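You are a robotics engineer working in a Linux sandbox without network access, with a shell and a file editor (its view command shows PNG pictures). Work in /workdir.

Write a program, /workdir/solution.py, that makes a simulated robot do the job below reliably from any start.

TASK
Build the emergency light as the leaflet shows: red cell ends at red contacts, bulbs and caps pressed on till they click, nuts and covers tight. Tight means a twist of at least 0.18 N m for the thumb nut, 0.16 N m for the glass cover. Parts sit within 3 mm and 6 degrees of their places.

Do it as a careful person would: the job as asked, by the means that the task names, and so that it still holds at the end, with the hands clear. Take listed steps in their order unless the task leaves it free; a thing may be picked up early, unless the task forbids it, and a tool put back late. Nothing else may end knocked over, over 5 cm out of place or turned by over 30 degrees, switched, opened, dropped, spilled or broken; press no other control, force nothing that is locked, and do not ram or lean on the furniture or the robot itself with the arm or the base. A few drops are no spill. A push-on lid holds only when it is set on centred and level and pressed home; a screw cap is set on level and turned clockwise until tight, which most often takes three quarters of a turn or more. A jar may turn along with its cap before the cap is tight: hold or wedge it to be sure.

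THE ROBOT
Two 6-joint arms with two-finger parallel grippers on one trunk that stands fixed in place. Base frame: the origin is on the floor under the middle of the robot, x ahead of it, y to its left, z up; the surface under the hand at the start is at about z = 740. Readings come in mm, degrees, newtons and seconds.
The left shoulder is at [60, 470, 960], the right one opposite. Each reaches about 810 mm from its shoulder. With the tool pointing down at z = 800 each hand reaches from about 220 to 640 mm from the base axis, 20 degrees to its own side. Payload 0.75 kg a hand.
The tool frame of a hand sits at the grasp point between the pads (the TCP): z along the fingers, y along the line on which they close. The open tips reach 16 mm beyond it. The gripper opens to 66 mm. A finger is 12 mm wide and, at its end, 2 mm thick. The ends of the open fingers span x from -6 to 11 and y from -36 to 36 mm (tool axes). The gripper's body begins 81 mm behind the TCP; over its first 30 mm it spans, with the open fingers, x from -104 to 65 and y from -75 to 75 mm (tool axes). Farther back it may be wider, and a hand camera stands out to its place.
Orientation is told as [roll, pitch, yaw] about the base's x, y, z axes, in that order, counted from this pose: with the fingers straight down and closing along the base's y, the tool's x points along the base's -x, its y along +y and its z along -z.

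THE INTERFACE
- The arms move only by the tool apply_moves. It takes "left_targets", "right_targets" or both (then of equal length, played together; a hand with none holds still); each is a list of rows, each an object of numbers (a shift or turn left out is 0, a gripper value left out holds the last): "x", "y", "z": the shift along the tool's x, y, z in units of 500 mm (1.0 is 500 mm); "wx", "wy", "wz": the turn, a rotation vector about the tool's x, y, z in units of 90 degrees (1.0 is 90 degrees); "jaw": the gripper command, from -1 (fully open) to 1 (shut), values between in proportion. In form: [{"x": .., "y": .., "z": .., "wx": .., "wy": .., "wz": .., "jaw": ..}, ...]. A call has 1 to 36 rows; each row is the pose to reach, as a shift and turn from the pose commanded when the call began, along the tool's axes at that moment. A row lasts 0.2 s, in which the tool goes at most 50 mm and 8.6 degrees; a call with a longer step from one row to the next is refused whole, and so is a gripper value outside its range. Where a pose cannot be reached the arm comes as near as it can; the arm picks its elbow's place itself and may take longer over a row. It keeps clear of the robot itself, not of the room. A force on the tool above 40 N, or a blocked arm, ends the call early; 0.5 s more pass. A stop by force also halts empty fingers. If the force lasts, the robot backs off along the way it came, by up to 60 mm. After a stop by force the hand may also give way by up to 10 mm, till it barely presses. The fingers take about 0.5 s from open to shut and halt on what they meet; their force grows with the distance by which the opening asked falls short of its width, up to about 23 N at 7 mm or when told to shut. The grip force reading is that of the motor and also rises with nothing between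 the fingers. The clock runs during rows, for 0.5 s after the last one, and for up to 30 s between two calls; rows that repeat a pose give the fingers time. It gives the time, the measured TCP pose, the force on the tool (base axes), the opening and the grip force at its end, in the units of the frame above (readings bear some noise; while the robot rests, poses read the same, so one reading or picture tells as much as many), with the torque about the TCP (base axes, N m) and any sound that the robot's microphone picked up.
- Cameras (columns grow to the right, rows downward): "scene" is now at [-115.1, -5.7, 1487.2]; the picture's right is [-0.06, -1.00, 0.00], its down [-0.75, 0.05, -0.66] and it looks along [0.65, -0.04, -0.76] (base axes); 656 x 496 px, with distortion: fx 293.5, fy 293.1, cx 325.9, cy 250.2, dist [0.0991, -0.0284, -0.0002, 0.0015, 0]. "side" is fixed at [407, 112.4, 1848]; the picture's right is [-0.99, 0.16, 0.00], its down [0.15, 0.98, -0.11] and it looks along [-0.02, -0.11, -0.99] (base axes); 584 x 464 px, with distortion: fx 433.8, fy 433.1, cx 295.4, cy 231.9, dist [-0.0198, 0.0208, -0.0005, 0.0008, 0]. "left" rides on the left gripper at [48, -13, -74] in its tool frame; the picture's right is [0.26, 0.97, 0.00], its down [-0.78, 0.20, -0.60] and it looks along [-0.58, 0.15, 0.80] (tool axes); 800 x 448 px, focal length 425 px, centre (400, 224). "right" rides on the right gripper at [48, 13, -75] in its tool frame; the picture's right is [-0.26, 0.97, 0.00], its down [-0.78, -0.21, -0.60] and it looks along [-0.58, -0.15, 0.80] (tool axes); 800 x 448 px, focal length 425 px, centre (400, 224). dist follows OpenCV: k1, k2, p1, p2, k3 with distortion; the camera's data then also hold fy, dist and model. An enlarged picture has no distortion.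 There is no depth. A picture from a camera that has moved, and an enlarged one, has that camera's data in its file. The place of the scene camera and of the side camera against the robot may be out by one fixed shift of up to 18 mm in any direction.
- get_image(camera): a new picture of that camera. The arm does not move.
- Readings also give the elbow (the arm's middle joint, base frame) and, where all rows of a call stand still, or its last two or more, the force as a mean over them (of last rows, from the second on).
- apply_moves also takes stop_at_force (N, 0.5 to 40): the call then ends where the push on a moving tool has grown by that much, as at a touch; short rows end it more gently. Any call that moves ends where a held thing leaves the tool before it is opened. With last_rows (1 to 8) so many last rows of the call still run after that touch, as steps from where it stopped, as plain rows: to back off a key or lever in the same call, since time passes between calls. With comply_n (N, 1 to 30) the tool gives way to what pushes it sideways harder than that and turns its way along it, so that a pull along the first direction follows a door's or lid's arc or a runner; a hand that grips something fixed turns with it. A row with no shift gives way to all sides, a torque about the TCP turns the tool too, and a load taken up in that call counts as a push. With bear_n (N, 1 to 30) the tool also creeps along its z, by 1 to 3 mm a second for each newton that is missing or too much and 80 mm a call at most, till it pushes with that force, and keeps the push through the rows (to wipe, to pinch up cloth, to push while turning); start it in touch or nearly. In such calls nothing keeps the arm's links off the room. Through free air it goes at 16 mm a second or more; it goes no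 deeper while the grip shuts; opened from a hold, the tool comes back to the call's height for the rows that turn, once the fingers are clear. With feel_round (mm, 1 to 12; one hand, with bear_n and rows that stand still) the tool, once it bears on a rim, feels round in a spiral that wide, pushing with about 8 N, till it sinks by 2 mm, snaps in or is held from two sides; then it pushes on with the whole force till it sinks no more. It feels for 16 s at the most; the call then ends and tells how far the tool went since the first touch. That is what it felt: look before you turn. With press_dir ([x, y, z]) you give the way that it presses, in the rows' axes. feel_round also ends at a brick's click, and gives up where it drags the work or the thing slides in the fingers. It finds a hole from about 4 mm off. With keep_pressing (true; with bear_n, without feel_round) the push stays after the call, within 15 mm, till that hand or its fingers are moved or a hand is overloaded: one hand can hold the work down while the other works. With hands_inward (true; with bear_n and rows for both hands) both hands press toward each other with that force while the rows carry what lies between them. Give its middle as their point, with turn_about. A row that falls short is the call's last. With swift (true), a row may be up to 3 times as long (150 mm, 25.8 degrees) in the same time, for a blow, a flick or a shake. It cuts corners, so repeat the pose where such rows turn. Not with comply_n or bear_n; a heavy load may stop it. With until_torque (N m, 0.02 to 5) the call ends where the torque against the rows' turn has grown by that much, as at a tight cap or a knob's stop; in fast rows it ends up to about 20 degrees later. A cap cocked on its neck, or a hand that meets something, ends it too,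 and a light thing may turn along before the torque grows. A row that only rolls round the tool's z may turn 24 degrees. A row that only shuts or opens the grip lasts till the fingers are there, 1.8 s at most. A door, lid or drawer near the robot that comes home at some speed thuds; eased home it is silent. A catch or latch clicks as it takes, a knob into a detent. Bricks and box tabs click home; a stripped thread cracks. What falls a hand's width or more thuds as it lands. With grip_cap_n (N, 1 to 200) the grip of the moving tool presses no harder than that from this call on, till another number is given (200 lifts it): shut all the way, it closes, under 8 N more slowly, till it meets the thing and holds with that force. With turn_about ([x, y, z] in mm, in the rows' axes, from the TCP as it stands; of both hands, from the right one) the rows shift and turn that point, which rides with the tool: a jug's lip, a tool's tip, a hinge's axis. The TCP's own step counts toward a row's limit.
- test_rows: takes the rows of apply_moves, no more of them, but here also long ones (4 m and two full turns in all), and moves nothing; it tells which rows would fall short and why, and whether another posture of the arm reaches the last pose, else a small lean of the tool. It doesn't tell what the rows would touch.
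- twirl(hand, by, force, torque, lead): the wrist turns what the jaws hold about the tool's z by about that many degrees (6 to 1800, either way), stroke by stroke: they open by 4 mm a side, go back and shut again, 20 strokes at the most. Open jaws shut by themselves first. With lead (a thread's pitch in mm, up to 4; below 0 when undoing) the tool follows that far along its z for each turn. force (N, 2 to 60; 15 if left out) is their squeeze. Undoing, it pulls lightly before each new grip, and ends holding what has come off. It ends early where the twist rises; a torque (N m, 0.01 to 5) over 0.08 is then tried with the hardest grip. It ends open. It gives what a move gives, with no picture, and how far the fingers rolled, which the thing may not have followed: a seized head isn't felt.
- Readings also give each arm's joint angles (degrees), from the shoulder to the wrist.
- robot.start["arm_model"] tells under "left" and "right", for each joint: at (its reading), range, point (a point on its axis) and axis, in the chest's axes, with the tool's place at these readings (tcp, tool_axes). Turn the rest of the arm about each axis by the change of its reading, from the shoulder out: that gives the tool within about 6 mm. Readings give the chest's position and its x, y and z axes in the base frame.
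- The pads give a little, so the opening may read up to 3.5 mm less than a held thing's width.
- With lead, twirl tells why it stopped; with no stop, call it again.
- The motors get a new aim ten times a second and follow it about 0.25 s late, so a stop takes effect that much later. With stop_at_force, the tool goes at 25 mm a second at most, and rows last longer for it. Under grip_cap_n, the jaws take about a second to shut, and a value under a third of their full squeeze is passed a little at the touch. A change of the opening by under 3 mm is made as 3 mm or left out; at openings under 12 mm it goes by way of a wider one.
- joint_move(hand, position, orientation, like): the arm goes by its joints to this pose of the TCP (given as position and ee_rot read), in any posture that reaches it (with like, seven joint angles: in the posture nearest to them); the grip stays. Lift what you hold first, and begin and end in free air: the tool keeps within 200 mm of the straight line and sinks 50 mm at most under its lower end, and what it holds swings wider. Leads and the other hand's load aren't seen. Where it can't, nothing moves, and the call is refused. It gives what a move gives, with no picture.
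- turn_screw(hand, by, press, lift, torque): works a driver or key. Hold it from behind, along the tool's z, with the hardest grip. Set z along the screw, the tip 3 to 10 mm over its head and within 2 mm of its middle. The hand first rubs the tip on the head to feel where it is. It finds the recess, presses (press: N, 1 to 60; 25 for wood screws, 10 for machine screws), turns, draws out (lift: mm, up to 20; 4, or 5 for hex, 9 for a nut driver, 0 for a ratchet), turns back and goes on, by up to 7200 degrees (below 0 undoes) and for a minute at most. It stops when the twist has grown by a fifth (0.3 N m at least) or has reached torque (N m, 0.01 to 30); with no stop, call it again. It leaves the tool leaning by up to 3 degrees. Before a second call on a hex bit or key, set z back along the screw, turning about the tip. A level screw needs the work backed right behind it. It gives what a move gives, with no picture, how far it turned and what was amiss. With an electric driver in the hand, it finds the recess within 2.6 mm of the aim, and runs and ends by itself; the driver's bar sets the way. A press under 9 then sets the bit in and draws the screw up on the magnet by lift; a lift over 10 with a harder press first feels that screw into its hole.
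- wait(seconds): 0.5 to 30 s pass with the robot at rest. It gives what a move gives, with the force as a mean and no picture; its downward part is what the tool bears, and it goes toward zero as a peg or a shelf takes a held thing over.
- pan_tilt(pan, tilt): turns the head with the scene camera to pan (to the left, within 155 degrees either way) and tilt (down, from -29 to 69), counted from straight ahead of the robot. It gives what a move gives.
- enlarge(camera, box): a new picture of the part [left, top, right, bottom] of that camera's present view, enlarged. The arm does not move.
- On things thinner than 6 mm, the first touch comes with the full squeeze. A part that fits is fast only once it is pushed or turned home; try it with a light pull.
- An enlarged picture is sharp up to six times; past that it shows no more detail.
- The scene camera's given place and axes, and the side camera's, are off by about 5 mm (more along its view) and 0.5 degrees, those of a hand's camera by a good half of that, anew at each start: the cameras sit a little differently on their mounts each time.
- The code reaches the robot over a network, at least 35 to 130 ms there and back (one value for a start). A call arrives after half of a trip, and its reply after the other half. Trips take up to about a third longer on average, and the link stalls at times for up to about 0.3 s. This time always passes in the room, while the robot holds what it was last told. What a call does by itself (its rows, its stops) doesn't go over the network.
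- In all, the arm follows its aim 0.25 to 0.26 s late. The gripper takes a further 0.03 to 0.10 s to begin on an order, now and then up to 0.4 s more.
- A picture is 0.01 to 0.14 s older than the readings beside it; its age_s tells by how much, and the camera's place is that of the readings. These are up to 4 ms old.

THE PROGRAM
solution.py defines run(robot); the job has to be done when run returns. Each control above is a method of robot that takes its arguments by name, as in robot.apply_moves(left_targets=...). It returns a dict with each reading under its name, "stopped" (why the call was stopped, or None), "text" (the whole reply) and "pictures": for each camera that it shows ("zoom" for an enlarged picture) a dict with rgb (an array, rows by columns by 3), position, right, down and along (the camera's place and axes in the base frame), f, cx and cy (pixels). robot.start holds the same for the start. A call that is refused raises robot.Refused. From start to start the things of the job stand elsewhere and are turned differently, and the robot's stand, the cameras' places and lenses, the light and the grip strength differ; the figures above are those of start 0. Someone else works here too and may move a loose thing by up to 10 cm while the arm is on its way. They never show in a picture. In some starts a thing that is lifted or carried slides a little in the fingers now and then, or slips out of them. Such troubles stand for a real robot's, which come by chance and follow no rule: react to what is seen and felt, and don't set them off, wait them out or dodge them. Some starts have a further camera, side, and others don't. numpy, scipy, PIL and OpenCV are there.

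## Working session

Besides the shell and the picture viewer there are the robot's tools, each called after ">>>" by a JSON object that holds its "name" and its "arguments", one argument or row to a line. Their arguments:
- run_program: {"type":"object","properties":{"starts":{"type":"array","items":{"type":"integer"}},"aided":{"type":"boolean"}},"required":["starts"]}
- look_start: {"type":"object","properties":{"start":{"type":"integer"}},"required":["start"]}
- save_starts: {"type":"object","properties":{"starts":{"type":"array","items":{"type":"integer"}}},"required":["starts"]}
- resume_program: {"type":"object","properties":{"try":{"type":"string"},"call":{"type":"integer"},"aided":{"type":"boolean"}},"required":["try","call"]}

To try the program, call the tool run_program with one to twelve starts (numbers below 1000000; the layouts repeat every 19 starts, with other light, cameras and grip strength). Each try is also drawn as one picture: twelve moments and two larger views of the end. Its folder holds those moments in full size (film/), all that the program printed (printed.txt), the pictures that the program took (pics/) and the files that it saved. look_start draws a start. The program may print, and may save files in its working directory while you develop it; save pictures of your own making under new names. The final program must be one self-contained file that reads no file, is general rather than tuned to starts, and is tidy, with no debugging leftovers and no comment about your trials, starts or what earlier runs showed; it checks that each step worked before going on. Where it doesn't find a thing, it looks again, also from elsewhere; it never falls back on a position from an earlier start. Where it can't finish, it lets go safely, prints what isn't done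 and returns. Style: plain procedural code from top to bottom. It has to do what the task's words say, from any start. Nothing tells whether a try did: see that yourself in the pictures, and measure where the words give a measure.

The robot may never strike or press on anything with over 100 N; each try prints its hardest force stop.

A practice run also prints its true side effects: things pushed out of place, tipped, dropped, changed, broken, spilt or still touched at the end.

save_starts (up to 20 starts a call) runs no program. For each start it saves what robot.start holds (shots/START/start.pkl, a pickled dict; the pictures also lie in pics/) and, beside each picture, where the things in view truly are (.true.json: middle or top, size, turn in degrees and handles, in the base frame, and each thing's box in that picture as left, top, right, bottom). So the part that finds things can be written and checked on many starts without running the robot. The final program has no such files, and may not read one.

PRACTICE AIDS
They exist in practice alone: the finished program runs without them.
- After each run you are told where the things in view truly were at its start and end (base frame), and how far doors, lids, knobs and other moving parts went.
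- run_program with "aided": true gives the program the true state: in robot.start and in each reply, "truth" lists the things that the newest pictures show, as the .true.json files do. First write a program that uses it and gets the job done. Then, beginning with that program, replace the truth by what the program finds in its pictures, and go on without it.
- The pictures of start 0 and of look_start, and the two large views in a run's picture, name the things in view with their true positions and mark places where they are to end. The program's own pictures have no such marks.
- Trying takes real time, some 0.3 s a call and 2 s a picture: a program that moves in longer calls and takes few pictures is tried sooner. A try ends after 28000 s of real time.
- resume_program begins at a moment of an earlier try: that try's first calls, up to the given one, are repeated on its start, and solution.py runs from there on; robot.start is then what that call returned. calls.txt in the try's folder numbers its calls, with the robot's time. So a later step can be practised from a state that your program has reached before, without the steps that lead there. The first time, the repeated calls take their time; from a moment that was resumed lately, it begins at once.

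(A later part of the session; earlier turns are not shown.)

```bash
cd /workdir && cat dev/p1_*.py dev/p2_*.py dev/p3_*.py
```

```text
from itertools import islice

import cv2
import numpy as np
from scipy.optimize import least_squares
from scipy.spatial.transform import Rotation as Rot

# ---------------------------------------------------------------- poses and kinematics

HANDS = ('left', 'right')
SIDE = {'left': 1.0, 'right': -1.0}
SHOULDER = {hand: np.array([60.0, 470.0 * SIDE[hand], 960.0]) for hand in HANDS}
UPPER_ARM, FOREARM, PALM, ELBOW_BEND = 305.83, 300.05, 199.7, 11.22
TABLE_Z = 740.0
UP = np.array([0.0, 0.0, 1.0])
FINGERS_DOWN = np.diag([-1.0, 1.0, -1.0])

world = {}
arms = {hand: {} for hand in HANDS}


class Trouble(Exception):
    """A step has not worked."""


def turn(x=0.0, y=0.0, z=0.0):
    """The rotation matrix of a rotation vector in degrees."""
    return cv2.Rodrigues(np.radians([float(x), float(y), float(z)]))[0]


def turn_of(R):
    return Rot.from_matrix(R).as_rotvec(degrees=True)


def frame(R=np.eye(3), p=(0, 0, 0)):
    T = np.eye(4)
    T[:3, :3], T[:3, 3] = R, p
    return T


def level(x, y, z, yaw=0.0):
    return frame(turn(z=yaw), (x, y, z))


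def heading(T):
    return np.degrees(np.arctan2(T[1, 0] - T[0, 1], T[0, 0] + T[1, 1]))


def inverse(T):
    return frame(T[:3, :3].T, -T[:3, :3].T @ T[:3, 3])


def carry(T, points):
    return np.asarray(points, float) @ T[:3, :3].T + T[:3, 3]


def nudged(T, change):
    """A pose shifted (mm) and turned (degrees) along and about the base's axes."""
    return frame(turn(*change[3:]) @ T[:3, :3], T[:3, 3] + change[:3])


def shifted(T, shift):
    return frame(T[:3, :3], T[:3, 3] + shift)


def gap_between(T, other):
    """The change that nudges the other pose into T."""
    return np.r_[T[:3, 3] - other[:3, 3], turn_of(T[:3, :3] @ other[:3, :3].T)]


def forward(hand, q):
    s = SIDE[hand]
    swing = turn(z=-s * q[0])
    upper, fore = swing @ turn(y=q[1] + ELBOW_BEND), swing @ turn(y=q[1] + q[2])
    R = fore @ turn(z=-s * q[3]) @ turn(y=q[4]) @ turn(z=-s * q[5])
    return frame(R, SHOULDER[hand] + upper[:, 2] * UPPER_ARM + fore[:, 2] * FOREARM + R[:, 2] * PALM)


def backward(hand, T):
    s = SIDE[hand]
    wrist = T[:3, 3] - T[:3, 2] * PALM - SHOULDER[hand]
    bend = np.arccos(np.clip((wrist @ wrist - UPPER_ARM ** 2 - FOREARM ** 2) / (2 * UPPER_ARM * FOREARM), -1, 1))
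    swing = np.arctan2(wrist[1], wrist[0])
    lean = np.arctan2(np.hypot(*wrist[:2]), wrist[2]) - np.arctan2(FOREARM * np.sin(bend), UPPER_ARM + FOREARM * np.cos(bend))
    M = (turn(z=np.degrees(swing)) @ turn(y=np.degrees(lean + bend))).T @ T[:3, :3]
    q = [-s * swing, lean, bend, -s * np.arctan2(M[1, 2], M[0, 2]), np.arccos(np.clip(M[2, 2], -1, 1)), -s * np.arctan2(M[2, 1], -M[2, 0])]
    return np.degrees(q) + (0, -ELBOW_BEND, ELBOW_BEND, 0, 0, 0)


def levers(hand, q, point=(0, 0, 0)):
    """How a point that rides with the tool shifts and turns for one degree of each joint."""
    ride = frame(p=point)
    return np.array([gap_between(forward(hand, q + 0.01 * e) @ ride, forward(hand, q) @ ride) / 0.01 for e in np.eye(6)]).T


def true_pose(hand, q, trim=None):
    """Where the tool truly is at these joint readings. The trim holds six joint offsets and a shift of the shoulder."""
    trim = arms[hand]['trim'] if trim is None else trim
    return shifted(forward(hand, q + trim[:6]), trim[6:9])


def camera_mount(hand, trim=None):
    trim = arms[hand]['trim'] if trim is None else trim
    return nudged(arms[hand]['mount'], trim[9:])


def joints_for(hand, T):
    trim = arms[hand]['trim']
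    return backward(hand, shifted(T, -trim[6:9])) - trim[:6]


def reachable(hand, T):
    q = joints_for(hand, T)
    return bool((q > (-100, -40, 30, -85, 12, -168)).all() and (q < (100, 69, 160, 85, 120, 168)).all())


# ---------------------------------------------------------------- moving the arms

STIFFNESS = np.array([0.75, 4.6, 4.0, 1.36, 0.65, 0.18])  # N m for each degree that a joint stays off its aim


def ask(control, **arguments):
    try:
        reply = getattr(world['robot'], control)(**arguments)
    except world['robot'].Refused as refusal:
        raise Trouble(f'the robot refused a call ({refusal})')
    if 'left_position' in reply:
        take_reading(reply)
    return reply


def take_reading(reply):
    """Notes the joint readings, made finer by the reading of the tool's pose, and any click."""
    world['reading'] = reply
    world['clicks'] += 'snap' in str(reply.get('heard'))
    weight = np.array([0.5, 0.5, 0.5, 1, 1, 1])
    for hand in HANDS:
        q = np.delete(reply[hand + '_joint angles'], 2)
        J = levers(hand, q) * weight[:, None]
        arms[hand]['q'] = q + np.linalg.solve(J.T @ J + np.eye(6), J.T @ (gap_between(read_pose(hand), forward(hand, q)) * weight))


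def read_pose(hand):
    angles = world['reading'][hand + '_ee_rot']
    return frame(Rot.from_euler('xyz', angles, degrees=True).as_matrix() @ FINGERS_DOWN, world['reading'][hand + '_position'])


def joints(hand):
    return arms[hand]['q']


def tool(hand):
    return true_pose(hand, joints(hand))


def opening(hand):
    return world['reading'][hand + '_finger_gap']


def play_of(hand, q):
    """By how much each joint stays off its aim when it turns up and when it turns down: sag, less or plus friction."""
    outward = forward(hand, q)[:3, 2] @ turn(z=-SIDE[hand] * q[0])[:, 0]
    elbow_load = np.sin(np.radians(q[1] + q[2])) + 0.4 * outward
    shoulder_load = np.sin(np.radians(q[1] + ELBOW_BEND)) + 0.7 * elbow_load
    return (np.array([-0.15, 0.2 * shoulder_load, 0.0, -0.1, -0.24, -0.15]),
            np.array([0.15, 1.4 * shoulder_load, 0.9 * elbow_load, 0.1, 0.16, 0.15]))


def resting_aim(hand):
    """The aim under which no joint is about to slip either way."""
    return joints(hand) - np.mean(play_of(hand, joints(hand)), 0)


def infer_aim(hand, before):
    """In free air a joint rests within its play, and at its edge if it has just turned. That keeps the noted aim true."""
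    q = joints(hand)
    rising, falling = play_of(hand, q)
    lag = np.clip(q - arms[hand]['aim'], rising, falling)
    moved = np.clip((np.abs(q - before) - 0.1) / 0.4, 0, 0.8)
    arms[hand]['aim'] = q - lag - (np.where(q > before, rising, falling) - lag) * moved


def send(hand, rows, aim, gap=None, **options):
    """Plays rows that end at the given aim; gives the reply."""
    if gap is not None:
        rows = [dict(row, jaw=float(np.clip(1 - gap / 33, -1, 1))) for row in rows]
    reply = ask('apply_moves', **{hand + '_targets': rows}, **options)
    astray = reply['stopped'] or 'out of reach' in reply['text'] or 'bear_n' in options
    arms[hand]['aim'] = joints(hand) if astray else np.array(aim)
    if 'left the tool' in str(reply['stopped']):
        raise Trouble(f'something has slipped out of the {hand} hand')
    return reply


def play(hand, path, gap=None, **options):
    """Sends the arm's aim through a list of joint angles."""
    steps = [inverse(forward(hand, arms[hand]['aim'])) @ forward(hand, q) for q in path]
    rows = [dict(zip(('x', 'y', 'z', 'wx', 'wy', 'wz'), np.r_[T[:3, 3] / 500, turn_of(T[:3, :3]) / 90].tolist())) for T in steps]
    return send(hand, rows, path[-1], gap, **options)


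def joint_path(hand, last, stride):
    """Even steps from the present aim to another one, the last of them twice."""
    first = arms[hand]['aim']
    count = rows_needed(hand, first, last, stride)
    return [first + (last - first) * (i + 1) / count for i in range(count)] + [last]


def rows_needed(hand, first, last, stride):
    poses = [forward(hand, first + (last - first) * s) for s in np.linspace(0, 1, 9)]
    steps = np.array([gap_between(a, b) for a, b in zip(poses, poses[1:])])
    return int(8 * max(np.linalg.norm(steps[:, :3], axis=1).max() / stride, np.linalg.norm(steps[:, 3:], axis=1).max() / 8)) + 1


def stagger(hand, goal, gap):
    """Turns shoulder and elbow by turns, the one that lifts the hand first, so that their friction doesn't add up."""
    first = joints(hand)
    count = int(np.abs(goal - first)[1:3].max() / 2.5) + 1
    step = (goal - first) / count
    lead = 1 if step[1] < step[2] else 2
    for i in range(count):
        for joint, q in ((lead, first + step * i + (np.eye(6)[lead] - np.eye(6)[4]) * step[lead]), (3 - lead, first + step * (i + 1))):
            lag = np.where(np.where(np.isin(range(6), (1, 2)), step[joint], step) > 0, *play_of(hand, q))
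            if play(hand, joint_path(hand, q - lag, 10), gap)['stopped']:
                raise Trouble(f'the {hand} hand was stopped')


def follow(hand, path, goal, gap):
    """Plays a path. The friction of a stretched arm can pass for a push and stop it; then it goes on more gently."""
    for i in range(0, len(path), 36):
        if play(hand, path[i:i + 36], gap)['stopped']:
            note('STOP', joints(hand), goal, np.array(world['reading'][hand + '_wrist_force']))
            return stagger(hand, goal, gap)


def travel(hand, T, gap=None):
    """A long move through free air, joint by joint."""
    goal, before = joints_for(hand, T), joints(hand)
    follow(hand, joint_path(hand, goal - np.where(goal > before, *play_of(hand, goal)), 42), goal, gap)
    infer_aim(hand, before)


def slide(hand, T, gap=None, stride=20.0, free=True):
    """A short straight move that takes up the play of each joint as it goes. Unless free, it may end in touch."""
    before = now = joints(hand)
    start = tool(hand)
    change = gap_between(T, start)
    count = min(int(max(np.linalg.norm(change[:3]) / stride, np.linalg.norm(change[3:]) / 5)) + 1, 35)
    path, lag = [], now - arms[hand]['aim']
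    for i in range(count):
        q = joints_for(hand, nudged(start, change * (i + 1) / count))
        lag = lag + (np.where(q > now, *play_of(hand, q)) - lag) * np.clip(np.abs(q - now) / 0.15, 0, 0.9)
        path.append(q - lag)
        now = q
    follow(hand, path + path[-1:], now, gap)
    if free:
        infer_aim(hand, before)


def settle(hand, T, within, tries):
    """Corrects the tool's place until the readings say that it is there."""
    for _ in range(tries):
        if np.linalg.norm(gap_between(T, tool(hand)) * (1, 1, 0.6, 1, 1, 1)) < within:
            return
        slide(hand, T)


def lead(hand, q, point, force):
    """By how much each joint's aim has to be set off for a point of the tool to push with that force."""
    return force @ np.degrees(levers(hand, q + arms[hand]['trim'][:6], point)[:3]) / 1000 / STIFFNESS


def tow(hand, T):
    """Drags the held thing over the table, taking some of its weight. While it lags the pull grows, up to a limit."""
    pull, way = 5.0, gap_between(T, tool(hand))[:2]
    for _ in range(45):
        before, miss = tool(hand), gap_between(T, tool(hand))[:3] * (1, 1, 0)
        distance = np.linalg.norm(miss)
        if miss[:2] @ way < 6 * np.linalg.norm(way) or pull > 13:
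            return
        q = joints_for(hand, shifted(T, -miss * max(1 - 10 / distance, 0)))
        aim = q - np.where(q > joints(hand), *play_of(hand, q)) + lead(hand, q, (0, 0, 0), pull * miss / distance + 3 * UP)
        stopped = play(hand, joint_path(hand, aim, 15))['stopped']
        note('tow', miss, pull, np.array(world['reading'][hand + '_wrist_force']), gap_between(tool(hand), T)[2:], bool(stopped))
        pull += np.clip((8 - np.linalg.norm(gap_between(tool(hand), before)[:2])) / 5, -1.5, 1.5)


def bear_down(hand, q, point, force):
    """Presses straight down from a posture with a point of the tool."""
    rising, falling = play_of(hand, q)
    aim = q - np.where(np.isin(range(6), (1, 2)), rising, (rising + falling) / 2) + lead(hand, q, point, -force * UP)
    play(hand, joint_path(hand, aim, 6) + [aim])


def relax(hand):
    play(hand, joint_path(hand, resting_aim(hand), 15))


def roll(hand, by, step, sink=0.0, **options):
    """Rolls the tool clockwise by so many degrees, while it sinks along its axis."""
    shares = np.linspace(0, 1, int(abs(by) / step) + 2)[1:]
    aim = backward(hand, forward(hand, arms[hand]['aim']) @ frame(p=sink * UP)) - np.eye(6)[5] * SIDE[hand] * by
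    return send(hand, [dict(wz=by * share / 90, z=sink * share / 500) for share in shares.tolist()], aim, **options)


def set_jaws(hand, gap):
    play(hand, [arms[hand]['aim']] * 3, gap)
    return opening(hand)


def wake(robot):
    """Reads how the cameras sit on the hands; they are trimmed later."""
    world.update(robot=robot, scene=robot.start['pictures']['scene'], scene_shift=np.zeros(3), things=[], clicks=0, slides=[], misses=[], failed=[])
    take_reading(robot.start)
    for hand in HANDS:
        picture = robot.start['pictures'][hand]
        arms[hand].update(trim=np.zeros(15), mount=inverse(read_pose(hand)) @ camera_pose(picture), aim=resting_aim(hand), held=None)


def camera_pose(picture):
    axes = np.c_[picture['right'], picture['down'], picture['along']]
    return frame(Rot.from_matrix(axes).as_matrix(), picture['position'])


# ---------------------------------------------------------------- fitting shapes to pictures

# Materials, with their usual colours on a face that looks up and on one that looks sideways.
TABLE, ORANGE, FLOOR, BLACK, RED, GREEN, BLUE, STEEL, BRASS, WHITE, YELLOW, GLASS, MIRROR, SHADE, HIDDEN = range(15)
COLOURS = np.array([
    [(75, 130, 175), (60, 105, 145)], [(225, 165, 55), (150, 98, 30)], [(175, 175, 172), (120, 120, 118)],
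    [(42, 42, 42), (24, 24, 26)], [(205, 48, 42), (150, 32, 28)], [(50, 160, 65), (35, 115, 45)],
    [(48, 72, 175), (22, 38, 105)], [(200, 200, 205), (120, 115, 110)], [(225, 185, 70), (105, 95, 30)],
    [(215, 215, 210), (150, 152, 152)], [(215, 195, 50), (150, 135, 35)], [(75, 88, 85), (60, 70, 68)],
    [(70, 115, 160), (70, 115, 160)], [(40, 50, 60), (40, 55, 72)], [(30, 30, 30), (30, 30, 30)]], np.float32)


def box(material, x, y, z0, z1, half_x, half_y):
    return (0, x, y, z0, z1, half_x, half_y, material)


def tube(material, x, y, z0, z1, outer, inner=0.0):
    return (1, x, y, z0, z1, outer, inner, material)


def features(rgb):
    """Brightness and two hues, such that exposure shifts only the first."""
    c = np.log(np.asarray(rgb, np.float32) + 14)
    return np.stack([c.mean(-1) * 0.8, c[..., 0] - c[..., 1], c[..., 1] - c[..., 2]], -1)


def table_gain(rgb):
    """How bright a picture is, and how it is tinged, judged by the blue table top."""
    small = rgb[::4, ::4].reshape(-1, 3).astype(float) + 1
    red, green, blue = small.T
    table = small[(blue > 70) & (blue > 1.12 * green) & (green > 1.2 * red) & (blue < 1.75 * green) & (green < 2.6 * red)]
    if len(table) < 150:
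        return np.ones(3)
    gain = np.median(table[table[:, 1] >= np.percentile(table[:, 1], 30)], 0) / COLOURS[TABLE, 0]
    return gain[1] * (gain / gain[1]) ** 0.5


def make_view(rgb, T, f, centre, gain=None):
    """A picture with its camera and the tints that the materials have in its light."""
    gain = table_gain(rgb) if gain is None else gain
    return dict(T=T, f=f, c=np.array(centre, float), rgb=rgb, tint=features(rgb), gain=gain,
                tints=features(np.minimum(COLOURS * gain, 252)), blind=[], margin=5, plain=0.0)
< truncated lines 367-389 >
...owner = np.full(len(D0), TABLE), np.zeros(len(D0), int), np.full(len(D0), -1)
    for number, (solids, T) in enumerate(things):
        eye, D = carry(inverse(T), view['T'][:3, 3]), D0 @ T[:3, :3] + 1e-12
        flat = D[:, 0] ** 2 + D[:, 1] ** 2
        for is_round, x, y, z0, z1, a, b, stuff in solids:
            ox, oy = eye[0] - x, eye[1] - y
            ta, tb = (z0 - eye[2]) / D[:, 2], (z1 - eye[2]) / D[:, 2]
            cap_in, cap_out = np.minimum(ta, tb), np.maximum(ta, tb)
            if is_round:
                mid = -(ox * D[:, 0] + oy * D[:, 1]) / flat
                miss = ox * ox + oy * oy - mid * mid * flat
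                half = np.sqrt(np.maximum(a * a - miss, 0) / flat)
                wall_in, wall_out = mid - half, mid + half
            else:
                cx, cy = -ox / D[:, 0], -oy / D[:, 1]
                hx, hy = a / np.abs(D[:, 0]), b / np.abs(D[:, 1])
                wall_in, wall_out = np.maximum(cx - hx, cy - hy), np.minimum(cx + hx, cy + hy)
            t, out = np.maximum(cap_in, wall_in), np.minimum(cap_out, wall_out)
            if is_round and b > 0:
                half = np.sqrt(np.maximum(b * b - miss, 0) / flat)
                t = np.where(np.abs(t - mid) < half, mid + half, t)
            hit = (t < out) & (t > 0) & (t < depth)
            depth[hit], material[hit], owner[hit] = t[hit], int(stuff), number
            side[hit] = t[hit] > cap_in[hit]
    for hull in view['blind']:
        edge = np.roll(hull, -1, 0) - hull
        offset = pixels[:, None, :] - hull
        inside = (edge[:, 0] * offset[..., 1] - edge[:, 1] * offset[..., 0] > -view['margin'] * np.linalg.norm(edge, axis=1)).all(1)
        material[inside] = HIDDEN
    height, width = view['tint'].shape[:2]
    material[(pixels < 2).any(1) | (pixels[:, 0] > width - 3) | (pixels[:, 1] > height - 3)] = HIDDEN
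    return depth, material, side, owner


def outline(solids, eye, step):
    """Points on the edges and round silhouettes of the solids, with their tangents."""
    points, tangents, recipe = [], [], []
    def line(a, b, k):
        a, b = np.array(a, float), np.array(b, float)
        n = int(np.linalg.norm(b - a) / step + 0.6)
        if n:
            points.append(a + np.outer((np.arange(n) + 0.5) / n, b - a))
            tangents.append(np.tile((b - a) / np.linalg.norm(b - a), (n, 1)))
            recipe.append(np.full(n, k))
    for k, (is_round, x, y, z0, z1, a, b, _) in enumerate(solids):
        levels = (z0, z1) if z1 - z0 > 0.3 else (z1,)
        if is_round:
            for radius in (a, b) if b > 0 else (a,):
                n = max(10, int(6.3 * radius / step))
                c, s = np.cos(np.arange(n) * 2 * np.pi / n), np.sin(np.arange(n) * 2 * np.pi / n)
                for z in levels:
                    points.append(np.c_[x + radius * c, y + radius * s, np.full(n, z)])
                    tangents.append(np.c_[-s, c, np.zeros(n)])
                    recipe.append(np.full(n, k))
            away = np.hypot(eye[0] - x, eye[1] - y)
            for sign in (-1, 1) if away > a else ():
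                angle = np.arctan2(eye[1] - y, eye[0] - x) + sign * np.arccos(a / away)
                px, py = x + a * np.cos(angle), y + a * np.sin(angle)
                line((px, py, z0), (px, py, z1), k)
        else:
            corners = [(x - a, y - b), (x + a, y - b), (x + a, y + b), (x - a, y + b)]
            for first, second in zip(corners, corners[1:] + corners[:1]):
                line(first + (z0,), first + (z1,), k)
                for z in levels:
                    line(first + (z,), second + (z,), k)
    return np.concatenate(points), np.concatenate(tangents), np.concatenate(recipe)


def visible_edges(view, solids, T, others, spacing=6.0):
    """The edge points of a thing that the view shows, their normals in the picture and the colours on their two sides."""
    eye = carry(inverse(T), view['T'][:3, 3])
    points, tangents, recipe = outline(solids, eye, spacing * np.linalg.norm(eye) / view['f'])
    pixels = project(view, carry(T, points))
    keep = ((pixels > 0) & (pixels < view['tint'].shape[1::-1])).all(1)
    points, tangents, pixels, recipe = points[keep], tangents[keep], pixels[keep], recipe[keep]
    along = project(view, carry(T, points + 0.1 * tangents)) - pixels
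    normals = along[:, ::-1] * (1, -1) / (np.linalg.norm(along, axis=1)[:, None] + 1e-9)
    probes = np.concatenate([pixels + d * normals for d in (-0.15, 0.15, -2.0, 2.0)])
    depth, material, side, _ = (a.reshape(4, -1) for a in cast(view, [(solids, T)] + list(others), probes))
    own = carry(inverse(view['T']), carry(T, points))[:, 2]
    slack = 1.0 + 3.5 * solids[recipe, 0] * np.abs(tangents[:, 2])
    keep = (np.abs(depth[:2] - own).min(0) < slack) & (depth[:2].min(0) > own - slack) & (material != HIDDEN).all(0)
    keep &= (material[0] != material[1]) & (material[:2] == material[2:]).all(0)
    keep &= np.linalg.norm(along, axis=1) > 0.03 * view['f'] / own
    return points[keep], normals[keep], view['tints'][material[2], side[2]][keep], view['tints'][material[3], side[3]][keep], recipe[keep]


def sample(image, pixels):
    return cv2.remap(image, pixels.astype(np.float32), None, cv2.INTER_LINEAR, borderMode=cv2.BORDER_REPLICATE)


def edge_strength(before, after, tint_a, tint_b):
    """From 0 to 1: how much the colours on two sides of a place look like the edge between two tints.

    Shadows and glints upset brightness, so a clear change of hue counts by itself too.
    """
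    best = 0
    for weight in np.float32([(1, 1, 1), (0.12, 1, 1)]):
        wanted, step = (tint_b - tint_a) * weight, (after - before) * weight
        size = np.maximum(np.linalg.norm(wanted, axis=-1), 0.25)
        rise = np.maximum((step * wanted).sum(-1), 0) / size
        best = np.maximum(best, np.tanh(rise / size * 1.6) * (rise / (np.linalg.norm(step, axis=-1) + 0.03)) ** 2)
    stray = (((before - tint_a) * (0.5, 1, 1)) ** 2 + ((after - tint_b) * (0.5, 1, 1)) ** 2).sum(-1)
    return best * np.exp(-stray * 0.9)


def find_edges(view, pixels, normals, tint_a, tint_b, reach):
    """Looks across each expected edge for the real one; gives its offset in pixels and its strength."""
    offsets = np.arange(-reach - 3, reach + 3.1, 0.5)
    along = normals[:, None, ::-1] * (1, -1)
    line = pixels[:, None] + normals[:, None] * offsets[:, None]
    strip = sum(sample(view['rgb'], line + d * along).astype(np.float32) for d in (-1.2, 0, 1.2)) / 3
    tint = features(strip)
    strength = edge_strength(tint[:, :-8], tint[:, 8:], tint_a[:, None], tint_b[:, None])
    strength = np.maximum(strength, view['plain'] * np.tanh(((tint[:, 8:] - tint[:, :-8]) ** 2).sum(-1) / 0.1))
    slope = np.linalg.norm(strip[:, 6:-2] - strip[:, 2:-6], axis=-1)
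    offsets = offsets[4:-4]
    peak = (slope[:, 1:-1] >= slope[:, :-2]) & (slope[:, 1:-1] > slope[:, 2:])
    score = peak * strength[:, 1:-1] * np.exp(-0.5 * (offsets[1:-1] / (1.3 * reach)) ** 2)
    row, best = np.arange(len(pixels)), score.argmax(1) + 1
    low, top, high = slope[row, best - 1], slope[row, best], slope[row, best + 1]
    shift = np.clip(0.5 * (high - low) / np.maximum(2 * top - low - high, 1e-6), -0.5, 0.5)
    return offsets[best] + 0.5 * shift, strength[row, best] * peak[row, best - 1]


def shift_search(view, solids, T, others, reach, stride, most=200):
    """Slides the expected edges over the picture, up to reach pixels; gives the best match and the pose for it."""
    points, normals, tint_a, tint_b, _ = visible_edges(view, solids, T, others, 4.0)
    if len(points) < 8:
        return 0.0, T
    pick = np.linspace(0, len(points) - 1, min(len(points), most)).astype(int)
    pixels, gap = project(view, carry(T, points[pick])), normals[pick] * (0.8 + 0.6 * stride)
    line = np.arange(-reach, reach + 0.1, stride)
    shifts = np.stack(np.meshgrid(line, line), -1).reshape(-1, 1, 2)
    before, after = sample(view['tint'], pixels - gap + shifts), sample(view['tint'], pixels + gap + shifts)
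    score = edge_strength(before, after, tint_a[pick], tint_b[pick]).mean(1)
    middle = carry(T, points[pick].mean(0))
    moved = on_level(view, project(view, middle) + shifts[score.argmax(), 0], middle[2])
    return float(score.max()), shifted(T, moved - middle)


def fit(views, solids, T, others=(), spread=(20, 20, 20, 5, 5, 5), reaches=(12, 6, 3), prior=None, spacing=5.0):
    """Moves a shape till its edges lie on those in the views; gives the pose, the share of edges found and how well they fix it."""
    prior, spread = T if prior is None else prior, np.array(spread, float)
    for reach in reaches:
        found = []
        for view in views:
            points, normals, tint_a, tint_b, _ = visible_edges(view, solids, T, others, spacing)
            if len(points):
                pixels = project(view, carry(T, points))
                offset, strength = find_edges(view, pixels, normals, tint_a, tint_b, reach)
                found.append((view, points, normals, (pixels * normals).sum(1) + offset, strength))
        if sum(len(f[1]) for f in found) < 12:
            return prior, 0.0, np.zeros((6, 6))
        strength = np.concatenate([f[4] for f in found])

        def misfit(pose):
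            return np.concatenate([(project(v, carry(pose, p)) * n).sum(1) - at for v, p, n, at, _ in found])
        for scale in np.geomspace(reach * 0.6, max(0.7, reach * 0.15), 5):
            miss = misfit(T)
            J = np.stack([(misfit(nudged(T, 0.01 * e)) - miss) / 0.01 for e in np.eye(6)], 1)
            weight = strength / (1 + (miss / scale) ** 2) ** 2 / (3 * scale) ** 2
            firmness = J.T * weight @ J
            T = nudged(T, -np.linalg.solve(firmness + np.diag(spread ** -2), J.T * weight @ miss + gap_between(T, prior) / spread ** 2))
    return T, float(np.sum((np.abs(misfit(T)) < 1.5) & (strength > 0.15)) / (len(strength) + 4)), firmness


# ---------------------------------------------------------------- the things of the job, in mm

FLOOR_Z, WALL_Z, STUD_X, LAMP_X, PEG_Y, PLATE_Z, BLOCK_Z = 12.6, 44.0, 130.0, 62.0, 16.0, 4.0, 19.9
CELL_X = (-86.0, -53.0, -20.0, 13.0)
POCKETS = {'surge module': (83.0, 28.0, 11.6, 14.6), 'mains terminal': (83.0, -26.0, 11.6, 18.6), 'charger module': (46.0, 0.0, 9.6, 35.6)}
ALONG_X = frame(turn(y=90), (0, 0, 9))


def housing_shape():
    solids = [box(FLOOR, 0, 0, 4.5, FLOOR_Z, 111, 56)]
    for s in (-1, 1):
        solids += [box(ORANGE, 0, 58 * s, 4, WALL_Z, 115, 2), box(ORANGE, 113 * s, 0, 4, WALL_Z, 2, 60),
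                   box(ORANGE, 122.5 * s, 0, 30.5, WALL_Z, 7.5, 12), tube(ORANGE, STUD_X * s, 0, 30.5, WALL_Z, 12),
                   tube(STEEL, STUD_X * s, 0, WALL_Z, 59.8, 3)]
        for i, x in enumerate(CELL_X):
            solids.append(box(RED if (s > 0) == (i % 2 == 0) else BLACK, x, 36.27 * s, FLOOR_Z, FLOOR_Z + 14.4, 7.56, 2.65))
            solids += [box(BLACK, x + side, 22 * s, FLOOR_Z, FLOOR_Z + 8.7, 1.25, 2.7) for side in (-10.9, 10.9)]
        for x, y, a, b in POCKETS.values():
            solids += [box(BLACK, x + (a + 0.87) * s, y, FLOOR_Z, FLOOR_Z + 4.05, 0.87, b + 1.73),
                       box(BLACK, x, y + (b + 0.87) * s, FLOOR_Z, FLOOR_Z + 4.05, a + 1.73, 0.87)]
    return solids


def plate_shape():
    solids = [box(ORANGE, 0, 0, 0, PLATE_Z, 115, 60), box(ORANGE, 0, 0, PLATE_Z, BLOCK_Z, 12, 28), box(RED, 0, -42.2, PLATE_Z, PLATE_Z + 0.1, 15, 6)]
    for s in (-1, 1):
        solids += [box(ORANGE, 120.6 * s, 0, 0, PLATE_Z, 5.6, 12), tube(ORANGE, STUD_X * s, 0, 0, PLATE_Z, 12, 4),
                   box(ORANGE, 128.1 * s, 7.9, 0, PLATE_Z, 1.9, 4.1), box(ORANGE, 128.1 * s, -7.9, 0, PLATE_Z, 1.9, 4.1),
                   tube(ORANGE, LAMP_X * s, 0, PLATE_Z, 13.7, 24, 21.3), tube(STEEL, LAMP_X * s, 0, 13.7, 13.8, 24, 21.3),
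                   tube(WHITE, LAMP_X * s, 0, PLATE_Z, 11, 6), tube(STEEL, 0, PEG_Y * s, BLOCK_Z, 25.6, 3.4),
                   tube(GREEN if s > 0 else RED, 0, PEG_Y * s, BLOCK_Z, BLOCK_Z + 0.1, 10.4)]
    return solids


def part(solids, half, height, keys, count, fold, model=np.eye(4), rough=None):
    """Half sizes and height as it stands, telling materials, how many there are, and after how many degrees it looks the same."""
    return dict(solids=np.array(solids, float), rough=np.array(rough or solids, float), half=half, height=height, keys=keys, count=count, fold=fold, model=model)


KINDS = {
    'housing': part(housing_shape(), (142, 60), 44, [ORANGE, FLOOR], 1, 360),
    'front plate': part(plate_shape(), (142, 60), 20, [ORANGE], 1, 360),
    'cell': part([tube(TABLE, 0, 0, -32.4, -32.3, 8.9), tube(GREEN, 0, 0, -32.3, 20.6, 9), tube(RED, 0, 0, 20.6, 32.3, 9)],
                 (32.5, 9), 18, [GREEN], 4, 360, ALONG_X),
    'charger module': part([box(BLACK, 0, 0, 0, 27.3, 8.95, 34.95)], (9, 35), 28, [BLACK], 1, 180),
    'surge module': part([box(BLUE, 0, 0, 0, 23.5, 10.8, 13.75)], (11, 14), 24, [BLUE], 1, 180),
    'mains terminal': part([box(WHITE, 0, 0, 0, 17.9, 10.9, 17.9)] + [tube(BRASS, x, y, 17.9, 18.6, 3.2) for x in (-5, 5) for y in (-11, 0, 11)],
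                           (11, 18), 18, [WHITE], 1, 180),
    'thumb nut': part([tube(BRASS, 0, 0, 13, 23.5, 12.55, 3.7), tube(BLACK, 0, 0, 13, 23.4, 3.7), tube(BRASS, 0, 0, 2.5, 13, 7.3), tube(BRASS, 0, 0, 0, 2.5, 8.9)],
                      (12.8, 12.8), 24, [BRASS], 2, 0),
    'green cap': part([tube(GREEN, 0, 0, z0, z1, radius) for z0, z1, radius in
                       ((0, 11.7, 7.8), (11.7, 13.5, 7.1), (13.5, 15.1, 5.9), (15.1, 16.1, 4.4), (16.1, 16.8, 2.5))], (7.8, 7.8), 17, [GREEN], 1, 0),
    'red cap': part([tube(RED, 0, 0, 0, 11.8, 9.5), tube(RED, 0, 0, 11.8, 14.8, 7.5)], (9.5, 9.5), 15, [RED], 1, 0),
    'bulb': part([tube(WHITE, 0, 0, 0, 25.8, 14.85), tube(YELLOW, 0, 0, 25.8, 25.9, 8.25)], (15, 15), 26, [WHITE, YELLOW], 2, 0),
    'reflector': part([tube(MIRROR, 0, 0, 0, 33.9, 20.8, 19.9), tube(SHADE, 0, 0, 0, 33.9, 19.9, 18.95), tube(STEEL, 0, 0, 33.9, 34, 20.8, 18.95),
                       tube(SHADE, 0, 0, 0, 1, 18.95, 16.8)],
                      (20.5, 20.5), 34, [SHADE, BLACK], 2, 0, rough=[tube(TABLE, 0, 0, 0, 33.9, 19.4), tube(SHADE, 0, 0, 33.9, 34, 19.4)]),
    'glass cover': part([tube(BLACK, 0, 0, 0, 20, 28.0), tube(BLACK, 0, 0, 20, 39.9, 28.4), tube(GLASS, 0, 0, 39.9, 40, 23.9)],
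                        (28.5, 28.5), 40, [BLACK, GLASS], 2, 0)}

# A finger as two convex pieces: the blade and the knuckle, with y counted from its gripping face.
FINGER = (np.array([(x, y, 16) for x in (-3.3, 8.5) for y in (0, 2)] + [(x, y, -55) for x in (-16.5, 26) for y in (0.5, 27)], float),
          np.array([(23, 3, -38.5), (23, 15, -38.5), (34, 3, -58), (34, 48, -58), (-10, 3, -55), (-10, 34, -55)], float))


def finger_outlines(view, T, gap):
    return [cv2.convexHull(project(view, carry(T, (piece + (0, gap / 2, 0)) * (1, s, 1))).astype(np.float32))[:, 0]
            for piece in FINGER for s in (-1, 1)]
```

```bash
cd /workdir && sed -n 40,72p dev/p2_vision.py; cat dev/p4_find.py dev/p5_room.py
```

```text
def make_view(rgb, T, f, centre, gain=None):
    """A picture with its camera and the tints that the materials have in its light."""
    gain = table_gain(rgb) if gain is None else gain
    return dict(T=T, f=f, c=np.array(centre, float), rgb=rgb, tint=features(rgb), gain=gain,
                tints=features(np.minimum(COLOURS * gain, 252)), blind=[], margin=5, plain=0.0)


def project(view, points):
    local = carry(inverse(view['T']), points)
    return local[..., :2] / np.maximum(local[..., 2:], 1.0) * view['f'] + view['c']


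def rays(view, pixels):
    flat = (np.asarray(pixels, float) - view['c']) / view['f']
    return np.concatenate([flat, np.ones(flat.shape[:-1] + (1,))], -1) @ view['T'][:3, :3].T


def on_level(view, pixels, z):
    """The points at height z that the pixels show."""
    D, eye = rays(view, pixels), view['T'][:3, 3]
    return eye + D * (z - eye[2]) / np.minimum(D[..., 2:], -0.05)


def cast(view, things, pixels):
    """What the given pixels show of things = [(solids, pose)]: depth, material, side face or not, thing."""
    D0 = rays(view, pixels)
    depth = np.full(len(D0), np.inf)
    material, side, owner = np.full(len(D0), TABLE), np.zeros(len(D0), int), np.full(len(D0), -1)
    for number, (solids, T) in enumerate(things):
        eye, D = carry(inverse(T), view['T'][:3, 3]), D0 @ T[:3, :3] + 1e-12
        flat = D[:, 0] ** 2 + D[:, 1] ** 2
        for is_round, x, y, z0, z1, a, b, stuff in solids:
            ox, oy = eye[0] - x, eye[1] - y


# ---------------------------------------------------------------- finding things

PLATFORM_X, PLATFORM_Z, STAND_Z = 172.0, 833.0, 12.0


def plan_view(views, low, high):
    """The views of one camera as one picture that looks straight down, with a pixel for each millimetre of the table."""
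    eye = views[0]['T'][:3, 3]
    T, f = frame(np.diag([1.0, -1.0, -1.0]), eye), eye[2] - TABLE_Z
    nearest = max(low[0], eye[0] + (PLATFORM_X + 3 - eye[0]) * f / max(eye[2] - PLATFORM_Z, 1) if eye[0] < PLATFORM_X else PLATFORM_X)
    x, y = np.meshgrid(np.arange(int(min(nearest, high[0] - 40)), int(high[0])), np.arange(int(high[1]), int(low[1]), -1))
    ground = np.stack([x, y, np.full(x.shape, TABLE_Z)], -1)
    rgb, seen = np.zeros(x.shape + (3,), np.uint8), np.zeros(x.shape, bool)
    gain = np.median([view['gain'] for view in views], 0)
    for view in views:
        clear = np.ones(view['rgb'].shape[:2], np.uint8)
        for hull in view['blind']:
            cv2.fillConvexPoly(clear, hull.astype(np.int32), 0)
        pixels = project(view, ground).astype(np.float32)
        inside = cv2.remap(cv2.erode(clear, np.ones((9, 9)), borderValue=0), pixels, None, cv2.INTER_NEAREST) > 0
        rgb[inside & ~seen] = sample(cv2.blur(view['rgb'], (2, 2) if view['f'] > 1.8 * f else (1, 1)), pixels)[inside & ~seen]
        seen |= inside
    plan = make_view(rgb, T, f, (eye[0] - x[0, 0], y[0, 0] - eye[1]), gain=gain)
    return dict(plan, seen=seen, rough=True)


def likeness(plan, materials):
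    """From 0 to 1 for each pixel: how much it looks like one of the materials."""
    best = 0
    for tint in plan['tints'][list(materials)].reshape(-1, 3):
        off = cv2.transform((plan['tint'] - tint) ** 2, np.float32([[1 / 0.4 ** 2, 1 / 0.22 ** 2, 1 / 0.22 ** 2]]))
        best = np.maximum(best, 1 / (1 + off * off / 4))
    return best * plan['seen']


def bare_table(plan):
    """The pixels that show the table top, in light or in shade."""
    off = plan['tint'] - plan['tints'][TABLE, 0]
    return plan['seen'] & (off[..., 0] > -0.75) & (off[..., 0] < 0.35) & (np.abs(off[..., 1]) < 0.2) & (np.abs(off[..., 2]) < 0.15)


def table_top(plan):
    """The pixels within the table's edges, as far as they show."""
    bare = cv2.morphologyEx(bare_table(plan).astype(np.uint8), cv2.MORPH_OPEN, np.ones((21, 21)), borderValue=0)
    return cv2.fillConvexPoly(np.zeros_like(bare), cv2.convexHull(cv2.findNonZero(bare)), 1) > 0 if bare.any() else bare > 0


def body(thing, rough=False):
    kind = KINDS[thing['kind']]
    return kind['rough' if rough else 'solids'], thing['pose'] @ kind['model']


def reach_of(thing):
    return float(np.hypot(*KINDS[thing['kind']]['half'])) if KINDS[thing['kind']]['fold'] else KINDS[thing['kind']]['half'][0]


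def neighbours(thing, things):
    """The shapes of the things that are near enough to hide this one or to lie behind it."""
    return [body(other) for other in things if other is not thing
            and np.linalg.norm(other['pose'][:2, 3] - thing['pose'][:2, 3]) < reach_of(other) + reach_of(thing) + 45]


def refit(views, thing, things, spread, reaches, **options):
    """Fits a thing to the views; gives its pose and the share of its edges that were found."""
    T, quality, _ = fit(views, *body(thing, 'rough' in views[0]), neighbours(thing, things), spread, reaches, **options)
    return T @ inverse(KINDS[thing['kind']]['model']), quality


def covered(plan, things):
    """The pixels that the things take up."""
    mask = np.zeros(plan['seen'].shape, np.uint8)
    for thing in things:
        (a, b), height = KINDS[thing['kind']]['half'], KINDS[thing['kind']]['height']
        hulls = [[(x, y, z) for x in (-a, a) for y in (-b, b) for z in (0, height)]]
        if a > 100:
            hulls = [[(x, y, z) for x in (-c, c) for y in (-d, d) for z in (0, height)] for c, d in ((115, 60), (142, 12))]
        elif not KINDS[thing['kind']]['fold']:
            hulls = [[(a * np.cos(t), a * np.sin(t), z) for t in np.arange(0, 6.3, 0.5) for z in (0, height)]]
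        for hull in hulls:
            cv2.fillConvexPoly(mask, cv2.convexHull(project(plan, carry(thing['pose'], hull)).round().astype(np.int32)), 1)
    return mask > 0


def detect(plan, name, known, foot=None):
    """Candidates of one kind in a plan view, best first: patches of its colours whose edges fit its shape."""
    kind = KINDS[name]
    narrow, wide, large = min(kind['half']), max(kind['half']), max(kind['half']) > 100
    bare = bare_table(plan)
    own = likeness(plan, kind['keys']) * (table_top(plan) & ~bare) * (cv2.dilate(covered(plan, known).astype(np.uint8), np.ones((3, 3))) == 0)
    spot = min(0.55 * narrow + 0.15 * wide, 35)
    density, surround = (cv2.GaussianBlur(own.astype(np.float32), (0, 0), width, borderType=cv2.BORDER_CONSTANT) for width in (spot, min(2.5 * spot, 80)))
    table = cv2.blur(bare.astype(np.float32), (int(2.6 * wide + 30),) * 2)
    promise = (density - 0.8 * surround) * np.minimum(table + 0.1, 0.6)
    peaks = (promise >= cv2.dilate(promise, np.ones((int(1.5 * narrow) | 1,) * 2))) & (density > 0.15) & (table > 0.12)
    rows, columns = np.nonzero(peaks)
    order = np.argsort(-promise[peaks])[:3 if large else kind['count'] + 5]
    foot = foot or TABLE_Z + {'front plate': STAND_Z, 'cell': 2}.get(name, 0)
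    found = []
    for pixel in np.c_[columns, rows][order]:
        x, y, _ = on_level(plan, pixel, foot + (1.0 if name == 'reflector' else 0.6) * kind['height'])
        guesses = [dict(kind=name, pose=level(x, y, foot, yaw)) for yaw in np.arange(0, kind['fold'] or 1, 10 if large else 15)]
        others = neighbours(guesses[0], known)
        tries = [shift_search(plan, *body(guess, True), others, *((72, 6.0, 140) if large else (12 + 0.25 * wide, 2.0, 70))) for guess in guesses]
        fits = []
        for _, T in sorted(tries, key=lambda t: -t[0])[:4 if large else 3]:
            thing = dict(kind=name, pose=T @ inverse(kind['model']))
            thing['pose'], thing['score'] = refit([plan], thing, known, (30, 30, 30, 0.3, 0.3, 8) if large else (9, 9, 3, 0.3, 0.3, 8),
                                                  (10, 7, 5, 3) if large else (4, 3), spacing=4.0 if large else 2.5)
            fits.append(thing)
        found.append(max(fits, key=lambda thing: thing['score']))
    return sorted(found, key=lambda thing: -thing['score'])


def overlap(thing, other):
    """Whether two things would stand in each other."""
    for a, b in ((thing, other), (other, thing)):
        inside = np.abs(carry(inverse(b['pose']), a['pose'][:3, 3])[:2]) - KINDS[b['kind']]['half']
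        if inside.max() < 0.6 * min(KINDS[a['kind']]['half']) and not (min(KINDS[b['kind']]['half']) > 50 and inside[0] > -25):
            return True
    return False


def standing(thing):
    """A candidate's score, less a share for each time that a hand has looked for it there in vain."""
    return thing['score'] - 0.2 * sum(miss['kind'] == thing['kind'] and overlap(miss, thing) for miss in world['misses'])


def recognise(plan, names, known):
    """The things of these kinds that a plan view shows besides the known ones: the surest are taken first."""
    found = []
    for group in [['front plate'], ['housing'], ['glass cover', 'cell', 'bulb', 'mains terminal', 'surge module'],
                  ['charger module', 'thumb nut', 'green cap', 'red cap', 'reflector']]:
        wanted = [name for name in group if name in names and sum(thing['kind'] == name for thing in known) < KINDS[name]['count']]
        candidates = [thing for name in wanted for thing in detect(plan, name, known + found)]
        for thing in sorted(candidates, key=standing, reverse=True):
            room = KINDS[thing['kind']]['count'] - sum(other['kind'] == thing['kind'] for other in known + found)
            if room > 0 and thing['score'] > 0.5 and not any(overlap(thing, other) for other in known + found):
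                found.append(thing)
    return found


def scene_views():
    """Enlarged pictures of the scene camera that together cover the table."""
    camera = world['scene']
    corners = carry(inverse(camera_pose(camera)), [(x, y, TABLE_Z) for x in (175, 500, 830) for y in (-620, 0, 720)])
    lens = np.array([[camera['f'], 0, camera['cx']], [0, camera['f'], camera['cy']], [0, 0, 1]])
    pixels = cv2.projectPoints(corners, np.zeros(3), np.zeros(3), lens, np.array(camera.get('dist', np.zeros(5))))[0][:, 0]
    size = np.array(camera['rgb'].shape[1::-1])
    low, high = np.maximum(pixels.min(0), 0), np.minimum(pixels.max(0), size)
    tiles = np.ceil((high - low) / (0.72 * camera['f'])).astype(int)
    views = []
    for tile in np.ndindex(*tiles):
        corner = low + (high - low) * tile / tiles
        area = np.r_[np.maximum(corner - 3, 0), np.minimum(corner + (high - low) / tiles + 3, size)]
        picture = ask('enlarge', camera='scene', box=area.tolist())['pictures']['zoom']
        views.append(make_view(picture['rgb'], shifted(camera_pose(picture), world['scene_shift']), picture['f'], (picture['cx'] - 0.5, picture['cy'] - 0.5)))
    return views


def hand_view(hand):
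    picture = ask('get_image', camera=hand)['pictures'][hand]
    view = make_view(picture['rgb'], tool(hand) @ camera_mount(hand), picture['f'], (picture['cx'] - 0.5, picture['cy'] - 0.5))
    view['blind'] = finger_outlines(view, tool(hand), opening(hand))
    return view


# ---------------------------------------------------------------- room to move

def things_of(name):
    return [thing for thing in world['things'] if thing['kind'] == name]


def loose(name):
    """The things of a kind that may be taken next: one that has missed its seat goes first."""
    things = [thing for thing in things_of(name) if 'seat' not in thing]
    return [thing for thing in things if 'astray' in thing] or things


def built():
    """The housing and all that sits in it."""
    return [thing for thing in world['things'] if 'seat' in thing]


def map_room(plan):
    """Notes the heights of what stands on the table besides the things of the job: low racks and stands, tall cards and boxes."""
    taken = cv2.dilate(covered(plan, world['things']).astype(np.uint8), np.ones((15, 15))) > 0
    other = cv2.morphologyEx((~bare_table(plan) & ~taken).astype(np.uint8), cv2.MORPH_OPEN, np.ones((5, 5)))
    stand = covered(plan, [world['stand']])
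    tall = cv2.morphologyEx(other * ~stand, cv2.MORPH_OPEN, np.ones((75, 75)))
    tall[:, :max(int(project(plan, (500, 0, TABLE_Z))[0]), 0)] = 0
    slope = np.minimum(30 + 3.0 * cv2.distanceTransform(cv2.dilate(tall, np.ones((25, 25))), cv2.DIST_L2, 3), 300)
    heights = np.where(slope > 30, slope, np.where(stand, 12.0, 5.0) * other)
    world['room'] = dict(plan=plan, heights=heights, bare=(heights == 0) & ~taken)


def pixels_at(plan, points):
    """The rows and columns of a plan view that show the table under the points."""
    pixels = project(plan, np.asarray(points) * (1, 1, 0) + TABLE_Z * UP)
    return tuple(np.clip(pixels.round().astype(int), 0, np.array(plan['seen'].shape[::-1]) - 1).T[::-1])


def room_height(points):
    heights = world['room']['heights'][pixels_at(world['room']['plan'], points)]
    return np.where(points[:, 0] < PLATFORM_X + 4, PLATFORM_Z, TABLE_Z + heights)


def distance_to(solids, T, points):
    """About how far the nearest of the points is from the solids."""
    local = carry(inverse(T), points)[:, None]
    dx, dy, z = np.abs(local[..., 0] - solids[:, 1]), np.abs(local[..., 1] - solids[:, 2]), local[..., 2]
    radius, a, b = np.hypot(dx, dy), solids[:, 5], solids[:, 6]
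    flat = np.where(solids[:, 0], np.maximum(radius - a, np.where(b > 0, b - radius, -99)), np.maximum(dx - a, dy - b))
    return np.maximum(flat, np.maximum(solids[:, 3] - z, z - solids[:, 4])).min()


def clearance(points, ignore=()):
    """How far the points stay from everything on the table, up to 30 mm."""
    least = min((points[:, 2] - room_height(points)).min(), 30)
    for thing in world['things']:
        if not any(thing is other for other in ignore):
            offset = points - thing['pose'][:3, 3]
            near = (np.hypot(offset[:, 0], offset[:, 1]) < reach_of(thing) + 30) & (offset[:, 2] < KINDS[thing['kind']]['height'] + 50)
            if near.any():
                least = min(least, distance_to(*body(thing), points[near]))
    return least


def finger_skin(gap):
    """Points on the two fingers, in the tool frame."""
    back = np.array([0, 4, 9, 14, 20, 27, 35, 45, 57, 71.0])
    return np.array([((-3.4 - 0.19 * b) * (1 - u) + (8.5 + 0.25 * b) * u, s * (gap / 2 + v * (2 + 0.35 * b)), 16 - b)
                     for b in back for u in (0, 0.5, 1) for v in (0, 1) for s in (-1, 1)])


# The rail of the fingers, the camera, the block behind the hand and the wrist.
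BODY_SKIN = np.array([(x, y, z) for xs, ys, zs in (((-22, 22), np.linspace(-76, 76, 9), (-64, -92)), ((38, 52, 66), (-27, 0, 27), (-70, -97)),
                                                   ((-55, -82, -110), (-28, 0, 28), (-101, -140)), ((-38, 38), (-38, 38), (-130, -190)))
                      for x in xs for y in ys for z in zs], float)


def hand_clearance(T, gap, ignore=()):
    """The room round the fingers; the body of the hand has to have 6 mm more."""
    return min(clearance(carry(T, finger_skin(gap)), ignore), clearance(carry(T, BODY_SKIN)) - 6)


def way_clearance(hand, poses):
    """The least room that the hand and what it holds have on the way through the poses."""
    stops = [joints(hand)] + [joints_for(hand, T) for T in poses]
    held, least = arms[hand]['held'], 30
    for first, last in zip(stops, stops[1:]):
        count = rows_needed(hand, first, last, 25) + 1
        for i in range(1, count + 1):
            T = true_pose(hand, first + (last - first) * i / count)
            least = min(least, hand_clearance(T, opening(hand), [held]))
            if held:
                least = min(least, clearance(carry(T @ arms[hand]['grip'], foot_of(held)), [held]))
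    return least


def foot_of(thing):
    """Points round the foot of a thing, in its own frame."""
    kind = KINDS[thing['kind']]
    a, b = kind['half']
    if not kind['fold']:
        return np.array([(a * np.cos(t), a * np.sin(t), 0) for t in np.linspace(0, 2 * np.pi, 13)] + [(0, 0, 0)])
    points = np.array([(x, y, 0) for x in np.linspace(-a, a, int(a / 5) + 2) for y in np.linspace(-b, b, int(b / 5) + 2)])
    return points[(np.abs(points[:, 0]) < 118) | (np.abs(points[:, 1]) < 15)]


def within_reach(hand, T):
    """The pose, or the nearest one towards the shoulder that the hand can reach."""
    inward = (SHOULDER[hand] - T[:3, 3]) * (1, 1, 0)
    poses = (shifted(T, inward / np.linalg.norm(inward) * step) for step in range(0, 200, 5))
    return next((pose for pose in poses if reachable(hand, pose)), T)


def go(hand, T, gap=None):
    """Brings the hand through free air to a pose: directly, or else higher and nearer to the robot."""
    start = tool(hand)
    middle = true_pose(hand, (joints(hand) + joints_for(hand, T)) / 2)
    detours = [[]] + [[shifted(pose, (min(-back, 0) * (pose[0, 3] > 400), 0, rise)) for pose in poses]
                      for rise, back in ((35, 0), (70, 0), (70, 70), (120, 130)) for poses in ([middle], [start, T], [start, middle, T])]
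    best, route = -np.inf, [T]
    for detour in detours:
        poses = [within_reach(hand, pose) for pose in detour] + [T]
        room = way_clearance(hand, poses)
        if room > best + 3:
            best, route = room, poses
        if best > 14:
            break
    note('route', len(route), best) if len(route) > 1 or best < 14 else None
    for pose in route:
        travel(hand, pose, gap)


def park(hand):
    """Moves a hand out of the other's way and out of the scene camera's view."""
    T = frame(attitude(30 * SIDE[hand]), (270, 700 * SIDE[hand], 960))
    if np.linalg.norm(tool(hand)[:3, 3] - T[:3, 3]) > 40:
        (go if 'room' in world else travel)(hand, T)


def make_way(hand):
    park(HANDS[1 - HANDS.index(hand)])
```

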